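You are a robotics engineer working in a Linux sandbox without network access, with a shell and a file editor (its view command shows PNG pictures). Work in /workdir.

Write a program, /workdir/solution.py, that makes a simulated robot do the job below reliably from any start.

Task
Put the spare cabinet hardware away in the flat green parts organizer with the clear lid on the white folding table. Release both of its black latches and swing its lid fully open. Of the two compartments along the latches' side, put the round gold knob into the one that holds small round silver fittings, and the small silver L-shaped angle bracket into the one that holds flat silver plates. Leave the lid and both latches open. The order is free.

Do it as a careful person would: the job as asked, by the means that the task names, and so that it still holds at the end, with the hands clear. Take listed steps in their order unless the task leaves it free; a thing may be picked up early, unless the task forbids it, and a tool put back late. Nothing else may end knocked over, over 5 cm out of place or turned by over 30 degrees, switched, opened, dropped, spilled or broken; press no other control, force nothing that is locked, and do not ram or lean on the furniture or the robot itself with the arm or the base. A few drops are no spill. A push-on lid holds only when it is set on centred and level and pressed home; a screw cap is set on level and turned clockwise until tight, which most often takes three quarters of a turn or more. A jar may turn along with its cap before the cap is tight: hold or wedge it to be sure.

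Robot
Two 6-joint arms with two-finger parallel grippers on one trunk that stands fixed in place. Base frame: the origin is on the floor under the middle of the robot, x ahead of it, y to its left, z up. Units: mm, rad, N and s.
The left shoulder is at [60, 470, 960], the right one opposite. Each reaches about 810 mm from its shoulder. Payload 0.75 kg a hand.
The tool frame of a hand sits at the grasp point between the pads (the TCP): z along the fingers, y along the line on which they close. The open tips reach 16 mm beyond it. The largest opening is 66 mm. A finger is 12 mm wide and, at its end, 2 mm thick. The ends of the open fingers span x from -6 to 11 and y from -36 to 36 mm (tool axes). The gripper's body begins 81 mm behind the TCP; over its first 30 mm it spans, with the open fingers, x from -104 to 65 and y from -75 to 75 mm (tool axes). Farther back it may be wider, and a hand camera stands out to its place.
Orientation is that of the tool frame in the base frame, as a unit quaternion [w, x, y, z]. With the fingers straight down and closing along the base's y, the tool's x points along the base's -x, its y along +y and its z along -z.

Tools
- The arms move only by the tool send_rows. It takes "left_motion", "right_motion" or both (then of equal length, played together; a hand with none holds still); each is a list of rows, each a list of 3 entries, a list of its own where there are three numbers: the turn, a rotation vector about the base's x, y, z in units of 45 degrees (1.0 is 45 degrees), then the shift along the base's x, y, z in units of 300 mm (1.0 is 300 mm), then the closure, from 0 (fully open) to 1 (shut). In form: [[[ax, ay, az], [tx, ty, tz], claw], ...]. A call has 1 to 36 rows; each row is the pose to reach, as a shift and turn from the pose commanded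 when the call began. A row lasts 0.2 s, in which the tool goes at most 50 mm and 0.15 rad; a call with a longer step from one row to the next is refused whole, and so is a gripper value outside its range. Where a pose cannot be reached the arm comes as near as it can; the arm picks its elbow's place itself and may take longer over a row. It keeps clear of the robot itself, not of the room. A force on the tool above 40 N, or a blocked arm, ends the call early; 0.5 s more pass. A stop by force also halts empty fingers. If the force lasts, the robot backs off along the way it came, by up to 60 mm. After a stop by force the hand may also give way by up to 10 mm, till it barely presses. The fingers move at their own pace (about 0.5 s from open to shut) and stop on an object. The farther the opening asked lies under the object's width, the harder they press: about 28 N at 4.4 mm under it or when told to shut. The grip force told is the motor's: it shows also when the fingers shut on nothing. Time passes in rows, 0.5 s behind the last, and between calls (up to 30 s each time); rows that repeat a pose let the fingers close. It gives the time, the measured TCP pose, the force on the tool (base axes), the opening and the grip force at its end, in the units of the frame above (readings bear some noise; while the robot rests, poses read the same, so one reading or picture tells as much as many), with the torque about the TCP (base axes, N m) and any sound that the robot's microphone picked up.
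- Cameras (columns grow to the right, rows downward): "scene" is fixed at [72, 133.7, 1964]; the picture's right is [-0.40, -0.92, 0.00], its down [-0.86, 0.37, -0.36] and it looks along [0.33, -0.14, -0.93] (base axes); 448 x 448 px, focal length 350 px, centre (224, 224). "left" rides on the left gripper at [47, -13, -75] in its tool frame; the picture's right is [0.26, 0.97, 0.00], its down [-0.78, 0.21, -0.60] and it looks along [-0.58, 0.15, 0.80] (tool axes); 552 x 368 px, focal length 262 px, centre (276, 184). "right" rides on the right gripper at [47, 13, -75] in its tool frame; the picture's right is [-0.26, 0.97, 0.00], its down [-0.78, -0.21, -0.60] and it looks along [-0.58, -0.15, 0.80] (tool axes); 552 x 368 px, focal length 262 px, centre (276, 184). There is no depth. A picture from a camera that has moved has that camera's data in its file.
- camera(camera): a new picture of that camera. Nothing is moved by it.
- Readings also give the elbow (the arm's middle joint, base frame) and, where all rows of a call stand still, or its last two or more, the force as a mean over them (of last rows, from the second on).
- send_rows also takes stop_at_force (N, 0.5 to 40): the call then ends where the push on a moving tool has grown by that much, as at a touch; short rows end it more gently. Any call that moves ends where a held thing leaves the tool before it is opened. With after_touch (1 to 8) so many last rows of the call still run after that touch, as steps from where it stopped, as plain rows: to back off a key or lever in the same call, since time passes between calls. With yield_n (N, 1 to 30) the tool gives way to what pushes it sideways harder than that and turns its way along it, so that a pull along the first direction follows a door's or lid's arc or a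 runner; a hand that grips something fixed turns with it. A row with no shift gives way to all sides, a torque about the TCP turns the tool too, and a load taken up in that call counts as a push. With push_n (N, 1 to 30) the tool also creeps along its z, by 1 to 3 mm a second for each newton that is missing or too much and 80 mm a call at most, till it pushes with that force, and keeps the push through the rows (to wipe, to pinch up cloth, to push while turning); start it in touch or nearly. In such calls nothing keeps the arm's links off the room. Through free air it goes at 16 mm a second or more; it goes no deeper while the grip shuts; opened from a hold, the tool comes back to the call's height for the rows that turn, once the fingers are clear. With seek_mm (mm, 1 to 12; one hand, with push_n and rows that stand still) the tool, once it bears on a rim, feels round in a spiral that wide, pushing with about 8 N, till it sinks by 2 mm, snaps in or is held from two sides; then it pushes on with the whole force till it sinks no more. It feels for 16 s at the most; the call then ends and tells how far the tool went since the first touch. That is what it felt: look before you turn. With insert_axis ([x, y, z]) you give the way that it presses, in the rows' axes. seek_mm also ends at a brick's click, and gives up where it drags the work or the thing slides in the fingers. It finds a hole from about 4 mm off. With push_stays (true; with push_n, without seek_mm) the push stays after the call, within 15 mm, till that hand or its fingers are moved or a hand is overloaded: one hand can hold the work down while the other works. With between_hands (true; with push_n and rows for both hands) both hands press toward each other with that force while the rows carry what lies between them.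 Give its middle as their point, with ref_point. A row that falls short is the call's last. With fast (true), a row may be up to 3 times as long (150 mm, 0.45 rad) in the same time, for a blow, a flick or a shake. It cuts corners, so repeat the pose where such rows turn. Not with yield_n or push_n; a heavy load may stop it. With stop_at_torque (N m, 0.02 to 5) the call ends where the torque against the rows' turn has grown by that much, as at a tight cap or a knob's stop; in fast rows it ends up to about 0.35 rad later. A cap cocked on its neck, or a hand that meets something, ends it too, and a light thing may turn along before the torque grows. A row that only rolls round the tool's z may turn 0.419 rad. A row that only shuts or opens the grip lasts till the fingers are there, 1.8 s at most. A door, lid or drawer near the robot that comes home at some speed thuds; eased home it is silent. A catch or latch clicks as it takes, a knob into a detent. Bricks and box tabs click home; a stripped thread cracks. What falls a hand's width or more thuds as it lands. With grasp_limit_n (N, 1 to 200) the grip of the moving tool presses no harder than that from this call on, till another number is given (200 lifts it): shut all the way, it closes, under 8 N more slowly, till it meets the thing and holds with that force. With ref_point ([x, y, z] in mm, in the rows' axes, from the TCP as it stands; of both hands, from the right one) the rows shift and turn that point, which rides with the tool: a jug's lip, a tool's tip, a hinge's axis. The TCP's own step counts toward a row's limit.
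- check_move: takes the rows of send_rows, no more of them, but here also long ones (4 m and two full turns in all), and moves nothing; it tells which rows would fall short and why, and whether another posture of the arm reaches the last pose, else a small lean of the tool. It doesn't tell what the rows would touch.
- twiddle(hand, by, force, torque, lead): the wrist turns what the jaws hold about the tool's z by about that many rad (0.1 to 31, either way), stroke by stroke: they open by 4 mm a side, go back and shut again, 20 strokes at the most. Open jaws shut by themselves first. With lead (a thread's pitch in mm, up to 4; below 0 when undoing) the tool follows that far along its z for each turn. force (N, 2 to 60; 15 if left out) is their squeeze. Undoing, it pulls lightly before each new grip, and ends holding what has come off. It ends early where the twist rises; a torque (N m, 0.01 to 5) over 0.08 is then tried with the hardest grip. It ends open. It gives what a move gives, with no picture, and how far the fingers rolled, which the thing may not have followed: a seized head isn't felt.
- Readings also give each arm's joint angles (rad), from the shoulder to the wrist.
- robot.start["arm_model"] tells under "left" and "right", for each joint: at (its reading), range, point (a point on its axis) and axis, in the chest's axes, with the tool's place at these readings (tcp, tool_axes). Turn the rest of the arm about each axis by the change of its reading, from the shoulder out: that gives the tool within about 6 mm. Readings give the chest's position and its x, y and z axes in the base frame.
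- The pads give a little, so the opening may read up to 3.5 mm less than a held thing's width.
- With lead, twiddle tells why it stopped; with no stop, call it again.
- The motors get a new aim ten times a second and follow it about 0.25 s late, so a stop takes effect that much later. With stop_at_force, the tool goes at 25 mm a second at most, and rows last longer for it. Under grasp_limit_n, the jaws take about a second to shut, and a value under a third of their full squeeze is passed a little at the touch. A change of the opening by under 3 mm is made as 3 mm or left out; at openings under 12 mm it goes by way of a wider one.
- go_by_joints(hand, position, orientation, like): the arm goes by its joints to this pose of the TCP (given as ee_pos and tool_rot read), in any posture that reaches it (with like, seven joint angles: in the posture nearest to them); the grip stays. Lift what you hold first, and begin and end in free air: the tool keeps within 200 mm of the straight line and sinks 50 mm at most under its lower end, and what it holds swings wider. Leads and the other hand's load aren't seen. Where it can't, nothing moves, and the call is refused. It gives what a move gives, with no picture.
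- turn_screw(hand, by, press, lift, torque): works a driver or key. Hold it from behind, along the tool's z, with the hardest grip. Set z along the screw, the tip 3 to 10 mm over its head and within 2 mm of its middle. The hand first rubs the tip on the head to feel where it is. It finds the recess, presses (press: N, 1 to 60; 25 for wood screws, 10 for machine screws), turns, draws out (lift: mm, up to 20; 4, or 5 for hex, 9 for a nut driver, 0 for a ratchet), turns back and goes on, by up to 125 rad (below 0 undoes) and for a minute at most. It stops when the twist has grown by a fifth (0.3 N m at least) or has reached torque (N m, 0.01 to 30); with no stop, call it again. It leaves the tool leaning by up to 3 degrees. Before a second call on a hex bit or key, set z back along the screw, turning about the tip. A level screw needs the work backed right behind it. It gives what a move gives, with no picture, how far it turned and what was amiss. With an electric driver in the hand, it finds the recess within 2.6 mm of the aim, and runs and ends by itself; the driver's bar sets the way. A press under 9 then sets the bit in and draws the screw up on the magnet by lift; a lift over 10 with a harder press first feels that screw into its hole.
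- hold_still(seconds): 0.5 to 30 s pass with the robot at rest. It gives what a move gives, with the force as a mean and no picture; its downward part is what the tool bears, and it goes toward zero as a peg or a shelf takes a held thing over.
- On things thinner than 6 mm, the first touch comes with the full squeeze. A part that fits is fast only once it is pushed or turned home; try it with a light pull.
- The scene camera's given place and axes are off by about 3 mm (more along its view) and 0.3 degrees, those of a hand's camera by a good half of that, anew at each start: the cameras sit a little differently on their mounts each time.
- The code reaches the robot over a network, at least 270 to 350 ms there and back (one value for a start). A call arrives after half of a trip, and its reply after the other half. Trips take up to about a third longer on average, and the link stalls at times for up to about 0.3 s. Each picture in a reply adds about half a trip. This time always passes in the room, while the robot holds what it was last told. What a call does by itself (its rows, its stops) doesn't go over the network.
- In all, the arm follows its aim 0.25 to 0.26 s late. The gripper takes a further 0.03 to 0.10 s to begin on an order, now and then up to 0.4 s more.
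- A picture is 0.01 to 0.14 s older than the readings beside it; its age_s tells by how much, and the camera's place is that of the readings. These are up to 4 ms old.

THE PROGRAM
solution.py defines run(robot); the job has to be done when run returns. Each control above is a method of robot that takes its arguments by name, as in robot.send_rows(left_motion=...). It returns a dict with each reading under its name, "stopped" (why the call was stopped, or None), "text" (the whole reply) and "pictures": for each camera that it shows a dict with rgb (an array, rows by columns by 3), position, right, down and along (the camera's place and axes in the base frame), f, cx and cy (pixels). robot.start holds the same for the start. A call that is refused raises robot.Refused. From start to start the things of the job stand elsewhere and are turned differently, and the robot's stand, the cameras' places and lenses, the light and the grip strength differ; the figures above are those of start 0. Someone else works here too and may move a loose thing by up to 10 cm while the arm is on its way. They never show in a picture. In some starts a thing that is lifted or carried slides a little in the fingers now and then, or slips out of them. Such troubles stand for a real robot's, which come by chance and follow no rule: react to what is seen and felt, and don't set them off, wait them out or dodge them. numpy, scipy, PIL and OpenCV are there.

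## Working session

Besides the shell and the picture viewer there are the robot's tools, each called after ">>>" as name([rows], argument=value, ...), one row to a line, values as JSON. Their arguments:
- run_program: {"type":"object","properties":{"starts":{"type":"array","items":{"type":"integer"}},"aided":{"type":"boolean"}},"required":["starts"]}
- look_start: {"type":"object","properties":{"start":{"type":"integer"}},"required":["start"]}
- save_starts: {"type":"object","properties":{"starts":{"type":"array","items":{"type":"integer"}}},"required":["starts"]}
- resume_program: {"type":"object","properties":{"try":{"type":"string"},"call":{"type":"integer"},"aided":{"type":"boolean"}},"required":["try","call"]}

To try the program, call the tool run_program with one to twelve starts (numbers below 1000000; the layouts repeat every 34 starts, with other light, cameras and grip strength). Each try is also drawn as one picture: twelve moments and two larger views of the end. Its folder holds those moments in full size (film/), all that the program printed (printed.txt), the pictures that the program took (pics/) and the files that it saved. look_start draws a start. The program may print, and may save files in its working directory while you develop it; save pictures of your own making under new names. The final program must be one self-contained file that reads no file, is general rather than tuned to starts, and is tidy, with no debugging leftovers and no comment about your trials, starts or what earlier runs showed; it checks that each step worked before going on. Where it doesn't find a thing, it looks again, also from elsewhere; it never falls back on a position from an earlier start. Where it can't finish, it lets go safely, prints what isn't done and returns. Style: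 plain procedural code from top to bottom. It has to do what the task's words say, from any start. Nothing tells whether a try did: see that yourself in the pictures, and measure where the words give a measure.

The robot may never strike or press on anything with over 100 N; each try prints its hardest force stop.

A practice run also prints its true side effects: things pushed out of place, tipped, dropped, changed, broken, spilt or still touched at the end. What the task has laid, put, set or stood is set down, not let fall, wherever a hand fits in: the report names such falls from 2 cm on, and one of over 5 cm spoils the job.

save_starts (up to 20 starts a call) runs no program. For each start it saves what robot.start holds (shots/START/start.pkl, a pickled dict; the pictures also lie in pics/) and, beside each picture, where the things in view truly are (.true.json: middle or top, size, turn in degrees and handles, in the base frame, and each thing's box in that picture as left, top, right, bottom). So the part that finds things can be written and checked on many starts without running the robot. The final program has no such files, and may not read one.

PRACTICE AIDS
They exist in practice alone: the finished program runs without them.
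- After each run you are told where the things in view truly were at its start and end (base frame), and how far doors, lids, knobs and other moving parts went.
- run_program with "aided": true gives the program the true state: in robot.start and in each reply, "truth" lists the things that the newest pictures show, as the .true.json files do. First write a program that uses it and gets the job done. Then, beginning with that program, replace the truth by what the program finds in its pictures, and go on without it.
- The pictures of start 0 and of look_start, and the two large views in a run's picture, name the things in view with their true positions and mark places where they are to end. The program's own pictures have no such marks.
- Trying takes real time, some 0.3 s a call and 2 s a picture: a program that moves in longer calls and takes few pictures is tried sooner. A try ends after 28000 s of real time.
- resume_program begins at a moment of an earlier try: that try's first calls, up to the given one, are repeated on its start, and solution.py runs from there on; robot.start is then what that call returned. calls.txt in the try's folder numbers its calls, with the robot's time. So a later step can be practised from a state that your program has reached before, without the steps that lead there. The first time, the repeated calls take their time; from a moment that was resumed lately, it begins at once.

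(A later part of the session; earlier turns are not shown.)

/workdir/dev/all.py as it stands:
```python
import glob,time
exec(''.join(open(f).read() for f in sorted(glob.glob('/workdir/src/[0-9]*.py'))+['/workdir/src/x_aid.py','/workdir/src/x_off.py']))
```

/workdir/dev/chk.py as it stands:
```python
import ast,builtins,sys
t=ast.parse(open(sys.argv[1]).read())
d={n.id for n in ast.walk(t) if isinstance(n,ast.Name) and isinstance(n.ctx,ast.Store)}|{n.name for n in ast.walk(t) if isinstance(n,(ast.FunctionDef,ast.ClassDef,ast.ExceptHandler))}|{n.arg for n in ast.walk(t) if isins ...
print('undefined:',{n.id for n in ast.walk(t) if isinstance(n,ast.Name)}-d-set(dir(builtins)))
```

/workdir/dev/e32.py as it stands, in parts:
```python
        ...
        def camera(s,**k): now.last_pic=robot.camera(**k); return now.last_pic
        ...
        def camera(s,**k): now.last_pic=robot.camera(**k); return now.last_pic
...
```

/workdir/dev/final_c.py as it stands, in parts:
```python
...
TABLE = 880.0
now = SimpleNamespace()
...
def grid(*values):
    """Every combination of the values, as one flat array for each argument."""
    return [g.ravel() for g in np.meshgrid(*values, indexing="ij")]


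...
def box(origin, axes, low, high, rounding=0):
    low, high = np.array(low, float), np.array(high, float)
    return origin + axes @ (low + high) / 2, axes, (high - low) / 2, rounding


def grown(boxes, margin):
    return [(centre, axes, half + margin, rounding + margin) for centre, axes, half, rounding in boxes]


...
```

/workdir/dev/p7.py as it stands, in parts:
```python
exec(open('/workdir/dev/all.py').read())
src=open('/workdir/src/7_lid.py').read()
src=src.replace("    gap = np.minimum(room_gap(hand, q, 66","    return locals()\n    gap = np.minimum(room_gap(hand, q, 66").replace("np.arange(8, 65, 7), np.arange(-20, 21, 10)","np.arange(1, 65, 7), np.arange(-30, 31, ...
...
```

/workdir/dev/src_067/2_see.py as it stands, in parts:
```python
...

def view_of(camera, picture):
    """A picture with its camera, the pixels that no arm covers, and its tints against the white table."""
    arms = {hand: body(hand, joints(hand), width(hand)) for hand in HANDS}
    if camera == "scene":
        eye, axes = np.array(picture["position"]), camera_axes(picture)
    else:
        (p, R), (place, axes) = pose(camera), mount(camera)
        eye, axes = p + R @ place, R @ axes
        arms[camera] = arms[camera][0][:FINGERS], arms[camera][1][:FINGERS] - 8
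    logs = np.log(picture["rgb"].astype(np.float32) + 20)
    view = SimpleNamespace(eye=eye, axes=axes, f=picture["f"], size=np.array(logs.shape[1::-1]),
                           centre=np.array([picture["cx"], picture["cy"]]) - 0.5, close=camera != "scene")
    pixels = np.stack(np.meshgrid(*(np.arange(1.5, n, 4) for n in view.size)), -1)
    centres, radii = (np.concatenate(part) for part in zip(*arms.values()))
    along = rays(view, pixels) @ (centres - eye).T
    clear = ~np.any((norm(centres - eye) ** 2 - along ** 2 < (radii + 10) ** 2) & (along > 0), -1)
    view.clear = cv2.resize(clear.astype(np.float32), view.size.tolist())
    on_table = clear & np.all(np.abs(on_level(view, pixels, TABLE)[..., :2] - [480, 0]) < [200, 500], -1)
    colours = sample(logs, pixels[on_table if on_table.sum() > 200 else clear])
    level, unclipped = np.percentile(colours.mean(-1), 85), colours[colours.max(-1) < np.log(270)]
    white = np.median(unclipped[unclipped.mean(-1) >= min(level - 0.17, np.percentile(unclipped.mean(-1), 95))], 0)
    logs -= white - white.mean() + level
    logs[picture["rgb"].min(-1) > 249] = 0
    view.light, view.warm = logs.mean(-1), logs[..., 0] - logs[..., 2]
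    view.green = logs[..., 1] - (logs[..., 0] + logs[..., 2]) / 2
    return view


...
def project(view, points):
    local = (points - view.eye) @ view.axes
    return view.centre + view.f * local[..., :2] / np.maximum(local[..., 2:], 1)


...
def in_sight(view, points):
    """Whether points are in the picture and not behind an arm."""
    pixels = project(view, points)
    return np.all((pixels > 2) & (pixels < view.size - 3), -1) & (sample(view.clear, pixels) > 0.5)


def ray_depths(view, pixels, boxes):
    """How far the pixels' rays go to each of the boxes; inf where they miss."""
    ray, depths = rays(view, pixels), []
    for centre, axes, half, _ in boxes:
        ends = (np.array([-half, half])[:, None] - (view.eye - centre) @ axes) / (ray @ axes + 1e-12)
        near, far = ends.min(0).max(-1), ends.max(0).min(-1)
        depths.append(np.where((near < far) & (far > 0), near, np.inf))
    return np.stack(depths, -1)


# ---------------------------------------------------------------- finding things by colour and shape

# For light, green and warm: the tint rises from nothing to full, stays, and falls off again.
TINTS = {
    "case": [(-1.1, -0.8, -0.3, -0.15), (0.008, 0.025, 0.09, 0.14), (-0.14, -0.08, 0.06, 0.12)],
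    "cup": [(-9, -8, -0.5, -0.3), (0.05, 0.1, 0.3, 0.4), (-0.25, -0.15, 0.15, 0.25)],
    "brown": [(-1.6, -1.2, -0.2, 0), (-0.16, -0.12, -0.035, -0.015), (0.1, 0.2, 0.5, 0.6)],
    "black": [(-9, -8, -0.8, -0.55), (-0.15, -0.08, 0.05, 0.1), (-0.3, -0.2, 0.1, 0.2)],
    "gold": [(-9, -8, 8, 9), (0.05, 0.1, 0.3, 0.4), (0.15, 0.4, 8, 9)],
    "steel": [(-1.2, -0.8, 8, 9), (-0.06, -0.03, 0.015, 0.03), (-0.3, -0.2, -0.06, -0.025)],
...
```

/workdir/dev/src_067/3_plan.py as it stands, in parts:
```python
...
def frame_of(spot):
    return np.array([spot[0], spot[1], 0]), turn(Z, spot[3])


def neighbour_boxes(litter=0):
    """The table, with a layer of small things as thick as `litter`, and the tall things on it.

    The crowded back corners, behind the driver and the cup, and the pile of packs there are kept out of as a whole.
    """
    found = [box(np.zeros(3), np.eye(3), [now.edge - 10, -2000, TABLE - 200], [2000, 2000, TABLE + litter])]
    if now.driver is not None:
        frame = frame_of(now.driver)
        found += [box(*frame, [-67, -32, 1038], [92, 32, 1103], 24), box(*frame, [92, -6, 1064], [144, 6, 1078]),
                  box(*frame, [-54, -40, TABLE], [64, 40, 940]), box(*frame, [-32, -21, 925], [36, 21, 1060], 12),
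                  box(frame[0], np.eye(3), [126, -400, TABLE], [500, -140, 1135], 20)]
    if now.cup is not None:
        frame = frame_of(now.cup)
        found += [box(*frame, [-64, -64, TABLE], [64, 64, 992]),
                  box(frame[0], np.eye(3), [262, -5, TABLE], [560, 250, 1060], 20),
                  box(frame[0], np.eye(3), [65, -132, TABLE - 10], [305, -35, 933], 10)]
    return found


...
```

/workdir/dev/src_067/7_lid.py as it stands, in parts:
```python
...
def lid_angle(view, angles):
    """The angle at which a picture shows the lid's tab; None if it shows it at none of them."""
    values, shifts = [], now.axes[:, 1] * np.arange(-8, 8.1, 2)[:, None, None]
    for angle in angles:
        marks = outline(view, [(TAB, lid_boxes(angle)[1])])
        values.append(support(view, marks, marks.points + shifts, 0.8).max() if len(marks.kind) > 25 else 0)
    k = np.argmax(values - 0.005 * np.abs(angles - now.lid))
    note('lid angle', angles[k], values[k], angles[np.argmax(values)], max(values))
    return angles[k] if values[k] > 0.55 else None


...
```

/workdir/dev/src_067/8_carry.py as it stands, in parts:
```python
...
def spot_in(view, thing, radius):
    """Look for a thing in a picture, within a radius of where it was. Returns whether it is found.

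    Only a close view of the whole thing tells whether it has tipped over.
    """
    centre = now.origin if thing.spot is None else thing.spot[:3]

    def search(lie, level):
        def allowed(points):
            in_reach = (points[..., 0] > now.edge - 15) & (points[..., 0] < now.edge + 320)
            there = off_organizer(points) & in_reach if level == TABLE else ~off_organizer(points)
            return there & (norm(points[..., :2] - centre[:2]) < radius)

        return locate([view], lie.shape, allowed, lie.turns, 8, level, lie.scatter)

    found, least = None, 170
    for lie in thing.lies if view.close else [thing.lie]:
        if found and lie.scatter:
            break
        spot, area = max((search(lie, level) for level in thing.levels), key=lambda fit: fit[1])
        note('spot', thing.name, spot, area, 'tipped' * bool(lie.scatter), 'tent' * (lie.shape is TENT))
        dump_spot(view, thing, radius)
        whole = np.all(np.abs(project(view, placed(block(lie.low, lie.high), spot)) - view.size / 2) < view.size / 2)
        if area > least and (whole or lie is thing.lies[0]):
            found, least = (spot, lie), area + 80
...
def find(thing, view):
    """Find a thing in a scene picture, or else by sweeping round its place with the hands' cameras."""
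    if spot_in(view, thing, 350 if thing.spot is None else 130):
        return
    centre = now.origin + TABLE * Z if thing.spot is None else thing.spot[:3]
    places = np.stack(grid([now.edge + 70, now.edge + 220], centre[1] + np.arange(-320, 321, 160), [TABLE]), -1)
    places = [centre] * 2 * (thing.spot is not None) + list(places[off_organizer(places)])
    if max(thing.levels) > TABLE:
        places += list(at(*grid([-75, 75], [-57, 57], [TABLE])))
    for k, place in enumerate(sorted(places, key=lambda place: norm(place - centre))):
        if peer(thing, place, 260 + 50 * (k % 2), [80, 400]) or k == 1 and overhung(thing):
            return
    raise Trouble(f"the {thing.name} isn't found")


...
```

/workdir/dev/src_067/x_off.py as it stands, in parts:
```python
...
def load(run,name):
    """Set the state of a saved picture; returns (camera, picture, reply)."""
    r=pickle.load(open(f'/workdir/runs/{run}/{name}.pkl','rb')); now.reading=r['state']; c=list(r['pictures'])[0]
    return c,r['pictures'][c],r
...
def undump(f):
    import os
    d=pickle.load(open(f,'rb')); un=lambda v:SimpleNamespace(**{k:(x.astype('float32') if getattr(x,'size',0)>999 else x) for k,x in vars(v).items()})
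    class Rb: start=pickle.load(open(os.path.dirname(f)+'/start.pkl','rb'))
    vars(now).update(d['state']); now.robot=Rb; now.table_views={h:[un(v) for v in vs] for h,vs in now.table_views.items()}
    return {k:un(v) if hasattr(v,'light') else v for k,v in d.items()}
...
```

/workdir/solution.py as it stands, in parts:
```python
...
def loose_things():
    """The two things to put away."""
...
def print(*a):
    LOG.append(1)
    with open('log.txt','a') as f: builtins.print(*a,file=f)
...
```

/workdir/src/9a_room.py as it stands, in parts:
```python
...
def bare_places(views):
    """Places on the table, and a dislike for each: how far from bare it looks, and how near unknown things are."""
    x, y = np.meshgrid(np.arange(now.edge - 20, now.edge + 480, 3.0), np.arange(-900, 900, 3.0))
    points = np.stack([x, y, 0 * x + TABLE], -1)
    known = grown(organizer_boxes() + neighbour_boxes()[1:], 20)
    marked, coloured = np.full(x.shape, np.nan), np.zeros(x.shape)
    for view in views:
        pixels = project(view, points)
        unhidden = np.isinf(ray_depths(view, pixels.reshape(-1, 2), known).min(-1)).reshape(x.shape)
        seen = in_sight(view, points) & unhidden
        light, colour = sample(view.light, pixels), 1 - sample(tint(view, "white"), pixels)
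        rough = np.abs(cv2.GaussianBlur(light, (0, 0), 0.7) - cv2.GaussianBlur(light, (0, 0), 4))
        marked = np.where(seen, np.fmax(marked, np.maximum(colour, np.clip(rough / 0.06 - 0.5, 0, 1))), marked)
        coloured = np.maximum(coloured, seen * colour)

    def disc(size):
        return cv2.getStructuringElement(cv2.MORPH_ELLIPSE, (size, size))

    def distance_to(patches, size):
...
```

View /workdir/dev/m.png

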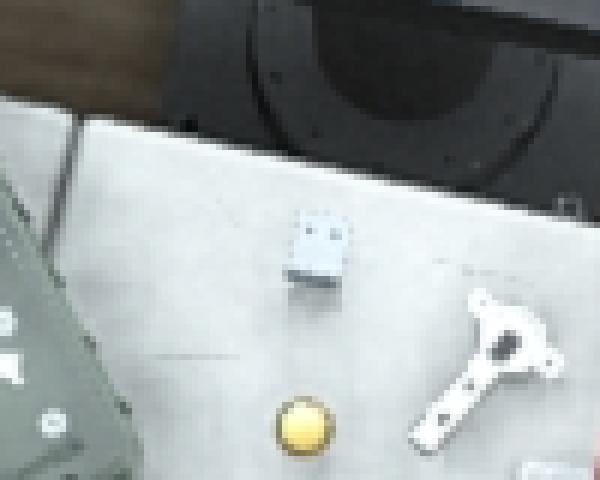

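```bash
cd /workdir; cp -r src dev/src_068; python - <<'E'
import re
def sub(f,a,b):
    s=open(f).read(); assert s.count(a)==1,(f,a,s.count(a)); open(f,'w').write(s.replace(a,b))
sub('src/3_plan.py','''def neighbour_boxes(litter=0):
    """The table, with a layer of small things as thick as `litter`, and the tall things on it.

    The crowded back corners, behind the driver and the cup, and the pile of packs there are kept out of as a whole.
    """
    found = [box(np.zeros(3), np.eye(3), [now.edge - 10, -2000, TABLE - 200], [2000, 2000, TABLE + litter])]
    if now.driver is not None:
        frame = frame_of(now.driver)
        found += [box(*frame, [-67, -32, 1038], [92, 32, 1103], 24), box(*frame, [92, -6, 1064], [144, 6, 1078]),
                  box(*frame, [-54, -40, TABLE], [64, 40, 940]), box(*frame, [-32, -21, 925], [36, 21, 1060], 12),
                  box(frame[0], np.eye(3), [126, -400, TABLE], [500, -140, 1135], 20)]
    if now.cup is not None:
        frame = frame_of(now.cup)
        found += [box(*frame, [-64, -64, TABLE], [64, 64, 992]),
                  box(frame[0], np.eye(3), [262, -5, TABLE], [560, 250, 1060], 20),
                  box(frame[0], np.eye(3), [65, -132, TABLE - 10], [305, -35, 933], 10)]
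    return found
''','''def driver_boxes():
    """The impact driver, and the crowded back corner behind it as a whole."""
    if now.driver is None:
        return []
    frame = frame_of(now.driver)
    return [box(*frame, [-67, -32, 1038], [92, 32, 1103], 24), box(*frame, [92, -6, 1064], [144, 6, 1078]),
            box(*frame, [-54, -40, TABLE], [64, 40, 940]), box(*frame, [-32, -21, 925], [36, 21, 1060], 12),
            box(frame[0], np.eye(3), [126, -400, TABLE], [500, -140, 1135], 20)]


def cup_boxes():
    """The parts cup, the crowded back corner behind it and the pile of packs beside that."""
    if now.cup is None:
        return []
    frame = frame_of(now.cup)
    return [box(*frame, [-64, -64, TABLE], [64, 64, 992]),
            box(frame[0], np.eye(3), [262, -5, TABLE], [560, 250, 1060], 20),
            box(frame[0], np.eye(3), [65, -132, TABLE - 10], [305, -35, 933], 10)]


def neighbour_boxes(litter=0):
    """The table, with a layer of small things as thick as `litter`, and the tall things on it."""
    table = box(np.zeros(3), np.eye(3), [now.edge - 10, -2000, TABLE - 200], [2000, 2000, TABLE + litter])
    return [table] + driver_boxes() + cup_boxes()
''')
sub('src/2_see.py','''    return np.stack(depths, -1)

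''','''    return np.stack(depths, -1)


def without(view, boxes):
    """The view less the pixels that some boxes cover."""
    pixels, clear = coarse_pixels(view), view.clear
    for shape in boxes:
        free = np.isinf(ray_depths(view, pixels.reshape(-1, 2), [shape])).reshape(pixels.shape[:2])
        clear = clear * cv2.resize(free.astype(np.float32), view.size.tolist())
    return SimpleNamespace(**{**vars(view), "clear": clear})

''')
sub('src/2_see.py','''    pixels = np.stack(np.meshgrid(*(np.arange(1.5, n, 4) for n in view.size)), -1)
    centres''','''    pixels = coarse_pixels(view)
    centres''')
sub('src/2_see.py','''def view_of(camera, picture):''','''def coarse_pixels(view):
    return np.stack(np.meshgrid(*(np.arange(1.5, n, 4) for n in view.size)), -1)


def view_of(camera, picture):''')
sub('src/9a_room.py','''        pixels = project(view, points)
        unhidden = np.isinf(ray_depths(view, pixels.reshape(-1, 2), known).min(-1)).reshape(x.shape)
        seen = in_sight(view, points) & unhidden
''','''        pixels, seen = project(view, points), in_sight(without(view, known), points)
''')
sub('src/8_carry.py','''    Only a close view of the whole thing tells whether it has tipped over.
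    """
    centre = now.origin if thing.spot is None else thing.spot[:3]
''','''    Only a close view of the whole thing tells whether it has tipped over since it was seen last.
    """
    centre = now.origin if thing.spot is None else thing.spot[:3]
    view = without(view, grown(driver_boxes(), 30))
''')
sub('src/8_carry.py','''thing.lies if view.close else [thing.lie]''','''thing.lies if view.close and thing.spot is not None else [thing.lie]''')
sub('src/8_carry.py','''    """Find a thing in a scene picture, or else by sweeping round its place with the hands' cameras."""
    if spot_in(view, thing, 350 if thing.spot is None else 130):
        return
    centre = now.origin + TABLE * Z if thing.spot is None else thing.spot[:3]
    places = np.stack(grid([now.edge + 70, now.edge + 220], centre[1] + np.arange(-320, 321, 160), [TABLE]), -1)
''','''    """Find a thing in a scene picture, or else by sweeping round its place, or its fellow's, with a hand's camera."""
    if spot_in(view, thing, 350 if thing.spot is None else 130):
        return
    known = [other.spot[:3] for other in [thing] + now.things if other.spot is not None]
    centre = known[0] if known else now.origin + TABLE * Z
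    places = np.stack(grid([now.edge + 70, now.edge + 220], centre[1] + np.arange(-480, 481, 160), [TABLE]), -1)
''')
sub('src/7_lid.py','''    """The angle at which a picture shows the lid's tab; None if it shows it at none of them."""''','''    """The angle at which a picture shows the lid's tab, or None. Far from the expected one, it must show well."""''')
sub('src/7_lid.py','''    return angles[k] if values[k] > 0.55 else None''','''    return angles[k] if values[k] > np.interp(abs(angles[k] - now.lid), [10, 35], [0.55, 0.68]) else None''')
E
grep -n "def grown" -A4 src/*.py; grep -n "stopped\|force" runs/068_start3088/printed.txt | head; grep -n -B6 -A6 "put tip\|^put" runs/068_start3088/log.txt | sed -E 's/ +/ /g' | cut -c1-140 | head -60; head -5 runs/068_start3088/calls.txt; grep -n -i "stop" runs/068_start3088/calls.txt | head
```

```text
src/1_core.py:84:def grown(boxes, margin):
src/1_core.py-85-    return [(centre, axes, half + margin, rounding + margin) for centre, axes, half, rounding in boxes]
src/1_core.py-86-
src/1_core.py-87-
src/1_core.py-88-def box_gap(points, boxes):
22- spot bracket [432.9 239.1 880. 0.2] 672.66 
23- spot bracket [435.3 248.6 880. 5.1] 315.68 tent
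24- spot bracket [433.5 238.8 880. 0.2] 472.91 
25- spot bracket [434.8 225.5 880. 3.4] 406.30 tent
26-at thing left t 98.9 tip [-200.6 -73.3 890.5] F [-12.9, 6.5, -2.0] w 27.0 
27-gripped left t 100.5 tip [-200.3 -72.6 891.1] F [-11.3, 6.8, -0.6] w 1.5 
28:put left t 111.4 tip [-291.1 154.4 890.3] F [-21.0, 1.3, -0.7] w 1.5 
29- TRUE left latch 0 right latch 0 lid -0 moved [0. 0.] 0.0
30- spot bracket [640.9 360.6 880. 0.8] 640.03 
31- spot bracket [644.5 350.7 880. 3.7] 333.95 tent
32- delivery bracket 9.80
33- slide left [-15.1 -24.6 0. ] -21.94
34- leg [-15.1 -24.6 -47.9]
--
151- spot bracket [644.9 350.7 880. 3.8] 309.87 tent
152- spot bracket [641.6 360.4 880. 0.9] 369.67 
153- spot bracket [652.6 358. 880. 4.2] 293.51 tent
154-at thing left t 428.2 tip [-308.8 80.6 890.3] F [-1.7, -0.3, -8.8] w 27.0 
155-gripped left t 429.9 tip [-308.8 81.1 892.7] F [-1.7, 0.3, -2.5] w 1.5 
156- sight left [0.71] [-0. -0.5 -0.4 -0.3 -0.7 -0.2 0.1 -0.2 0.3 -0.1 0.3 -0.3]
157:put left t 453.4 tip [ 87.7 -55.2 906.2] F [3.1, -4.9, 12.6] w 1.5 
158- TRUE left latch 60 right latch 60 lid 105 moved [-28.2 -26. ] -20.8
159- spot bracket [387.7 43.3 884. 6.6] -65.66 
160- spot bracket [380.3 35.7 884. 2.3] -80.84 tent
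161- spot bracket [408.3 52.8 884. 4.7] -27.09 tipped 
162- above 0.94 [ 0.1 -0.2 0.1 -0.4]
163- spot bracket [414.2 9.1 884. 0.4] 463.30 
164- carry knob left 94.44 33.95 [529.4 -23.9 884. 1. ]
165- spot knob [516. 298.3 880. 0.1] 426.58 
166- spot knob [516.8 298.3 880. -0. ] 416.88 
167-at thing left t 483.4 tip [-226.6 -21.4 891. ] F [-10.9, 0.3, -5.1] w 55.5 
168-gripped left t 485.0 tip [-227.7 -21.3 891.9] F [0.8, -0.8, -0.6] w 30.0 
169- sight left [0.98] [ 0.3 0.2 0.3 0. 0.7 -0.4 -0.1 0.2 -0.1 0.1 -0.3 -0.3]
170:put left t 508.1 tip [ 81.9 79.4 921.7] F [0.9, 0.6, -8.8] w 30.0 
171- TRUE left latch 60 right latch 60 lid 105 moved [-28.2 -26. ] -20.8
172- spot knob [532.9 -28.9 884. 0.1] 498.55 
173- above 0.94 [-0. 0.2 0.1 -0.3]
174- angles -1 [0.9, 0.9, 0.89, 0.87, 0.84, 0.77, 0.76, 0.69, 0.67, 0.61, 0.57, 0.52, 0.56]
175- angles 1 [0.87, 0.87, 0.89, 0.9, 0.9, 0.86, 0.8, 0.68, 0.59, 0.49, 0.47, 0.42, 0.47]
176- check latch -1 60.00
1 0.2 s camera
2 4.1 s send_rows
3 6.2 s send_rows
4 6.5 s camera
5 7.2 s camera
```

```bash
cd /workdir; sed -n 175,356p src/1_core.py; cat src/4_act.py
```

```text
    return now.reading[hand + "_width"]


def hand_spheres(hand, opening):
    finger = FINGER + [0, opening / 2, 0, 0]
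    palm = PALM * [1, 1 if hand == "right" else -1, 1, 1]
    load = [[0, 0, 14, 24]] if now.loaded[hand] else np.zeros((0, 4))
    return np.concatenate([finger, finger * [1, -1, 1, 1], palm, load])


def body(hand, q, opening):
    """Centres and radii of spheres that fill the hand and the arm."""
    p, R = true_pose(hand, q)
    elbow, wrist = forward(hand, q)[2][..., None, :], (p - HAND * R[..., 2])[..., None, :]
    own, along = hand_spheres(hand, opening), np.linspace(0, 1, 8)[1:, None]
    centres = [p[..., None, :] + own[:, :3] @ inverse(R), wrist + along * (elbow - wrist),
               elbow + along[:5] * (SHOULDER[hand] - elbow)]
    return np.concatenate(centres, -2), np.concatenate([own[:, 3], np.full(12, 36.0)])


def room_gap(hand, q, opening, boxes, first=0):
    """Clearance between boxes and the arm, from its sphere number `first` on."""
    centres, radii = body(hand, q, opening)
    return (box_gap(centres[..., first:, :], boxes) - radii[first:]).min(-1)


def arm_gap(hand, q, opening, other):
    """Clearance between the arm and the spheres of the other one."""
    centres, radii = body(hand, q, opening)
    square = (centres ** 2).sum(-1)[..., None] + (other[0] ** 2).sum(-1) - 2 * centres @ other[0].T
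    return (np.sqrt(np.maximum(square, 0)) - radii[:, None] - other[1]).min((-1, -2))


def other_arm(hand):
    return body(OTHER[hand], joints(OTHER[hand]), width(OTHER[hand]))


# ---------------------------------------------------------------- moving

def send(hand, path, claw=None, **options):
    """Command the joint angles of `path`, in as many rows as they need."""
    claw = now.claw[hand] if claw is None else claw
    now.claw[hand] = claw
    steps, last = [], now.aim[hand]
    for q in path:
        p, R, _ = forward(hand, np.linspace(last, q, 9))
        size = max(norm(np.diff(p, axis=0)).max() / 46, norm(rotvec(R[1:] @ inverse(R[:-1]))).max() / 0.14)
        steps += list(np.linspace(last, q, int(8 * size) + 2)[1:])
        last = q
    for i in range(0, len(steps), 36):
        p0, R0, _ = forward(hand, now.aim[hand])
        p, R, _ = forward(hand, steps[i:i + 36])
        rows = [[(a / (np.pi / 4)).tolist(), (b / 300).tolist(), float(claw)]
                for a, b in zip(rotvec(R @ R0.T), p - p0)]
        now.reading = now.robot.send_rows(**{hand + "_motion": rows}, **options)
        now.aim[hand] = steps[i:i + 36][-1]
        if now.reading["stopped"]:
            now.aim[hand], now.adrift[hand] = joints(hand) - SAG, True
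            if "left the tool" in now.reading["stopped"]:
                now.loaded[hand] = None
            return False
    return True


def nudge(hand, shift=0 * Z, spin=0 * Z, rows=1, claw=None, **options):
    """Shift and turn the command, wherever a push has left it, and move the fingers along with it."""
    count = max(rows, int(max(norm(shift) / 40, norm(spin) / 0.12)) + 1)
    claws = np.linspace(now.claw[hand], now.claw[hand] if claw is None else claw, count + 1)
    motion = [[(k / count * spin / (np.pi / 4)).tolist(), (k / count * shift / 300).tolist(), float(claws[k])]
              for k in range(1, count + 1)]
    now.reading = now.robot.send_rows(**{hand + "_motion": motion}, **options)
    now.claw[hand], now.adrift[hand] = claws[-1], True
    return not now.reading["stopped"]


def grip(hand, opening, **options):
    """Move the fingers alone."""
    send(hand, [now.aim[hand]] * 3, 1 - opening / 66, **options)


def pressing(force):
    """Options that keep the tool pushing down."""
    return dict(push_n=force, push_stays=True, insert_axis=[0, 0, -1])


def follow(hand, path, claw=None):
    """Move through those joint angles of a path that exist, leading each joint by its play."""
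    last = joints(hand)
    lead, led = now.aim[hand] - last, []
    for q in path[np.isfinite(path[:, 0])]:
        moves = np.abs(q - last) > 0.002
        lead = np.where(moves, np.sign(q - last) * PLAY - SAG, lead)
        last = np.where(moves, q, last)
        led.append(q + lead)
    return send(hand, led, claw)


def settle(hand, q, tolerance=1.5):
    """Take out what is left between the joints and their goal."""
    for _ in range(2):
        if norm(forward(hand, q)[0] - forward(hand, joints(hand))[0]) < tolerance:
            break
        error, lead = q - joints(hand), now.aim[hand] - joints(hand) + SAG
        taut = np.sign(error) * lead > 0.4 * PLAY
        step = np.where(taut, error, error + np.sign(error) * 0.8 * PLAY - lead)
        send(hand, [now.aim[hand] + np.where(np.abs(error) < 0.0015, 0, step)])


def anchor(hand):
    """In free air, make the command known again after a stop or a push has shifted it."""
    if now.adrift[hand]:
        q = np.clip(joints(hand) - SAG, JOINT_LOW, JOINT_HIGH)
        p, R, _ = forward(hand, q)
        now.reading = now.robot.go_by_joints(
            hand=hand, position=p.tolist(), orientation=np.roll(Rotation.from_matrix(R).as_quat(), 1).tolist(),
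            like=np.insert(q * JOINT_SIGN[hand], 2, 0).tolist())
        now.aim[hand], now.adrift[hand] = q, False


def straight(hand, p, R):
    """Joint angles along a straight line from where the tool is, as far as they exist."""
    p0, R0 = pose(hand)
    vec = np.zeros(3) if R is None else rotvec(R @ R0.T)
    count = int(max(norm(p - p0) / 25, norm(vec) / 0.1)) + 1
    share = np.linspace(0, 1, count + 1)[1:]
    path = solve(hand, p0 + share[:, None] * (p - p0), turn(vec, share) @ R0, 1)
    return path[np.isfinite(path[:, 0])]


def path_gap(hand, a, b, opening, boxes, count):
    """Least clearance on straight moves of the joints from a to b."""
    q = np.moveaxis(np.linspace(*np.broadcast_arrays(a, b), count), 0, -2)
    return np.minimum(room_gap(hand, q, opening, boxes), arm_gap(hand, q, opening, other_arm(hand)) - 15).min(-1)


def path_cost(hand, a, b):
    q = np.moveaxis(np.linspace(*np.broadcast_arrays(a, b), 6), 0, -2)
    p = true_pose(hand, q)[0]
    risk = bool(now.loaded[hand]) * (np.maximum(p[..., 2] - 1020, 0) / 40 + np.maximum(now.edge - p[..., 0], 0) / 10)
    return (norm(np.diff(p, axis=-2)) * (1 + risk[..., 1:])).sum(-1) + 120 * norm(b - a)


def shortest_way(hand, nodes, neighbours, opening, boxes):
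    """The cheapest clear way from the first of some postures to the second over the others, or None."""
    need = np.minimum(path_gap(hand, nodes, nodes, opening, boxes, 1) - 4, 22)
    apart = norm((nodes[:, None] - nodes) * [3, 3, 2, 1, 1, 0.5])
    near = np.argsort(np.argsort(apart)) <= neighbours
    near[:2] = True
    i, j = np.nonzero(np.triu(near | near.T, 1))
    cost, clear = np.zeros(near.shape), np.zeros(near.shape, bool)
    cost[i, j] = path_cost(hand, nodes[i], nodes[j]) + 20 + 15 * (44 - need[i] - need[j])
    while True:
        following, way = dijkstra(cost, False, 1, True)[1], [0]
        if following[0] < 0:
            return None
        while way[-1] != 1:
            way.append(following[way[-1]])
        legs = np.sort([way[:-1], way[1:]], 0)
        for a, b in legs.T[~clear[tuple(legs)]]:
            gap = path_gap(hand, nodes[a], nodes[b], opening, boxes, int(12 * apart[a, b]) + 4)
            clear[a, b] = gap > min(need[a], need[b])
            cost[a, b] *= clear[a, b]
        if clear[tuple(legs)].all():
            return nodes[way]


def route(hand, goal, opening, boxes):
    """Joint angles of a short way to the goal that keeps clear of the boxes and the other arm."""
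    if not np.isfinite(goal).all():
        raise Trouble(f"the {hand} arm can't reach its goal")
    ends, random = np.array([joints(hand), goal]), np.random.default_rng(0)
    searches = (0, 0, 26), (250, 0.9, 26), (350, 1.8, 26), (500, 2.5, 26), (500, 1.5, 16), (700, 3, 16)
    for count, scatter, least in searches:
        via = ends[0] + np.clip(random.uniform(-0.3, 1.3, (4 * count + 1, 1)), 0, 1) * (ends[1] - ends[0])
        via += random.normal(size=via.shape) * random.uniform(0, scatter, (len(via), 1)) * [.3, .4, .4, .3, .4, .3]
        via = np.vstack([PARKED[hand], via[within_limits(via)]])
        via = via[path_gap(hand, via, via, opening, boxes, 1) > least][:count]
        way = shortest_way(hand, np.vstack([ends, via]), 8, opening, boxes)
        if way is not None:
            return shortest_way(hand, np.vstack([ends, way[1:-1]]), len(way), opening, boxes)
    dump('route', hand=hand, goal=goal, opening=opening, boxes=boxes)
    raise Trouble(f"the {hand} arm has no clear way")


def travel(hand, goal, claw=None):
    """Take the arm through free air to joint angles, unless it loses its load on the way.

    Where it is stopped, it goes back, and then gives everything a wider berth.
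    """
    loaded = now.loaded[hand]
    for berth in (0, 15, 30):
        anchor(hand)
        opening = width(hand) if claw is None else max(width(hand), 66 * (1 - claw))
        way = route(hand, goal, opening, grown(all_boxes(), berth))
        path = np.concatenate([way[:1]] + [np.linspace(a, b, 4)[1:] for a, b in zip(way, way[1:])])
        if follow(hand, path[1:], claw) or loaded is not now.loaded[hand]:
            return
        tell(hand, 'travel stopped')
        anchor(hand)
        follow(hand, path[max(np.argmin(norm(path - joints(hand))) - 1, 0)::-1][:2])
    raise Trouble(f"the {hand} arm is stopped on its way")


def reach(hand, p, R=None, claw=None, exact=False):
    """Move the tool in a straight line."""
    path = straight(hand, p, R)
    if len(path) and follow(hand, path, claw) and exact:
        settle(hand, path[-1])


def plan_stroke(points, boxes, spare):
    """A hand and the joint angles that lead its shut fingertips through some points, or None."""
    R = attitudes(50, 10, 12)[:, None]
    for hand in sorted(HANDS, key=lambda hand: norm(points[0] - SHOULDER[hand])):
        q = solve(hand, on_tip(points, R), R)
        cost = np.where(continuous(q), tilt_of(R[:, 0]) + strain(q).max(1), np.inf)
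        k = first_that(cost, lambda i: room_gap(hand, q[i], 0, boxes).min(1) > spare)
        if k is not None:
            return SimpleNamespace(hand=hand, path=q[k], cost=cost[k])
    return None


def rise(hand, height):
    """Lift the tool off what it touches; after a push its command lies deep."""
    level = pose(hand)[0][2] + height
    for _ in range(3):
        lack = level - pose(hand)[0][2]
        if lack <= 0.4 * height:
            break
        nudge(hand, (lack + 10) * Z)
    anchor(hand)
```

```bash
cd /workdir; ./mk e22; python dev/chk.py solution.py | tail -3; cat > dev/p29.py <<'E'
exec(open('/workdir/dev/all.py').read())
note=lambda *a:builtins.print(*a) if a[0]=='spot' else None
d=undump('runs/068_start3063/place027.pkl')
for n in (11,12,18,305,306,529,579):
    import glob
    f='runs/068_start3063/spot%03d.pkl'%n
    if not glob.glob(f): continue
    x=pickle.load(open(f,'rb')); v=SimpleNamespace(**{k:(y.astype('float32') if getattr(y,'size',0)>999 else y) for k,y in x['view'].items()})
    th=loose_things()[1]; th.spot=x['spot']; t=time.time(); print(n,spot_in(v,th,x['radius']),time.time()-t)
E
OMP_NUM_THREADS=1 python dev/p29.py
```

```text
undefined: set()
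spot bracket [524.  -96.  880.    4.1] 2.6494831661913025  
11 False 0.2787458896636963
spot bracket [ 200. -720.  880.    0.] -1000000.0  
12 False 0.09682726860046387
spot bracket [ 200. -720.  880.    0.] -1000000.0  
18 False 0.09884810447692871
spot bracket [ 200. -720.  880.    0.] -1000000.0  
305 False 0.10104131698608398
spot bracket [ 200. -720.  880.    0.] -1000000.0  
spot bracket [ 200. -720.  880.    0.] -1000000.0  tent
spot bracket [ 207.7 -732.9  880.     0. ] -1000000.0 tipped 
306 False 0.4950399398803711
```

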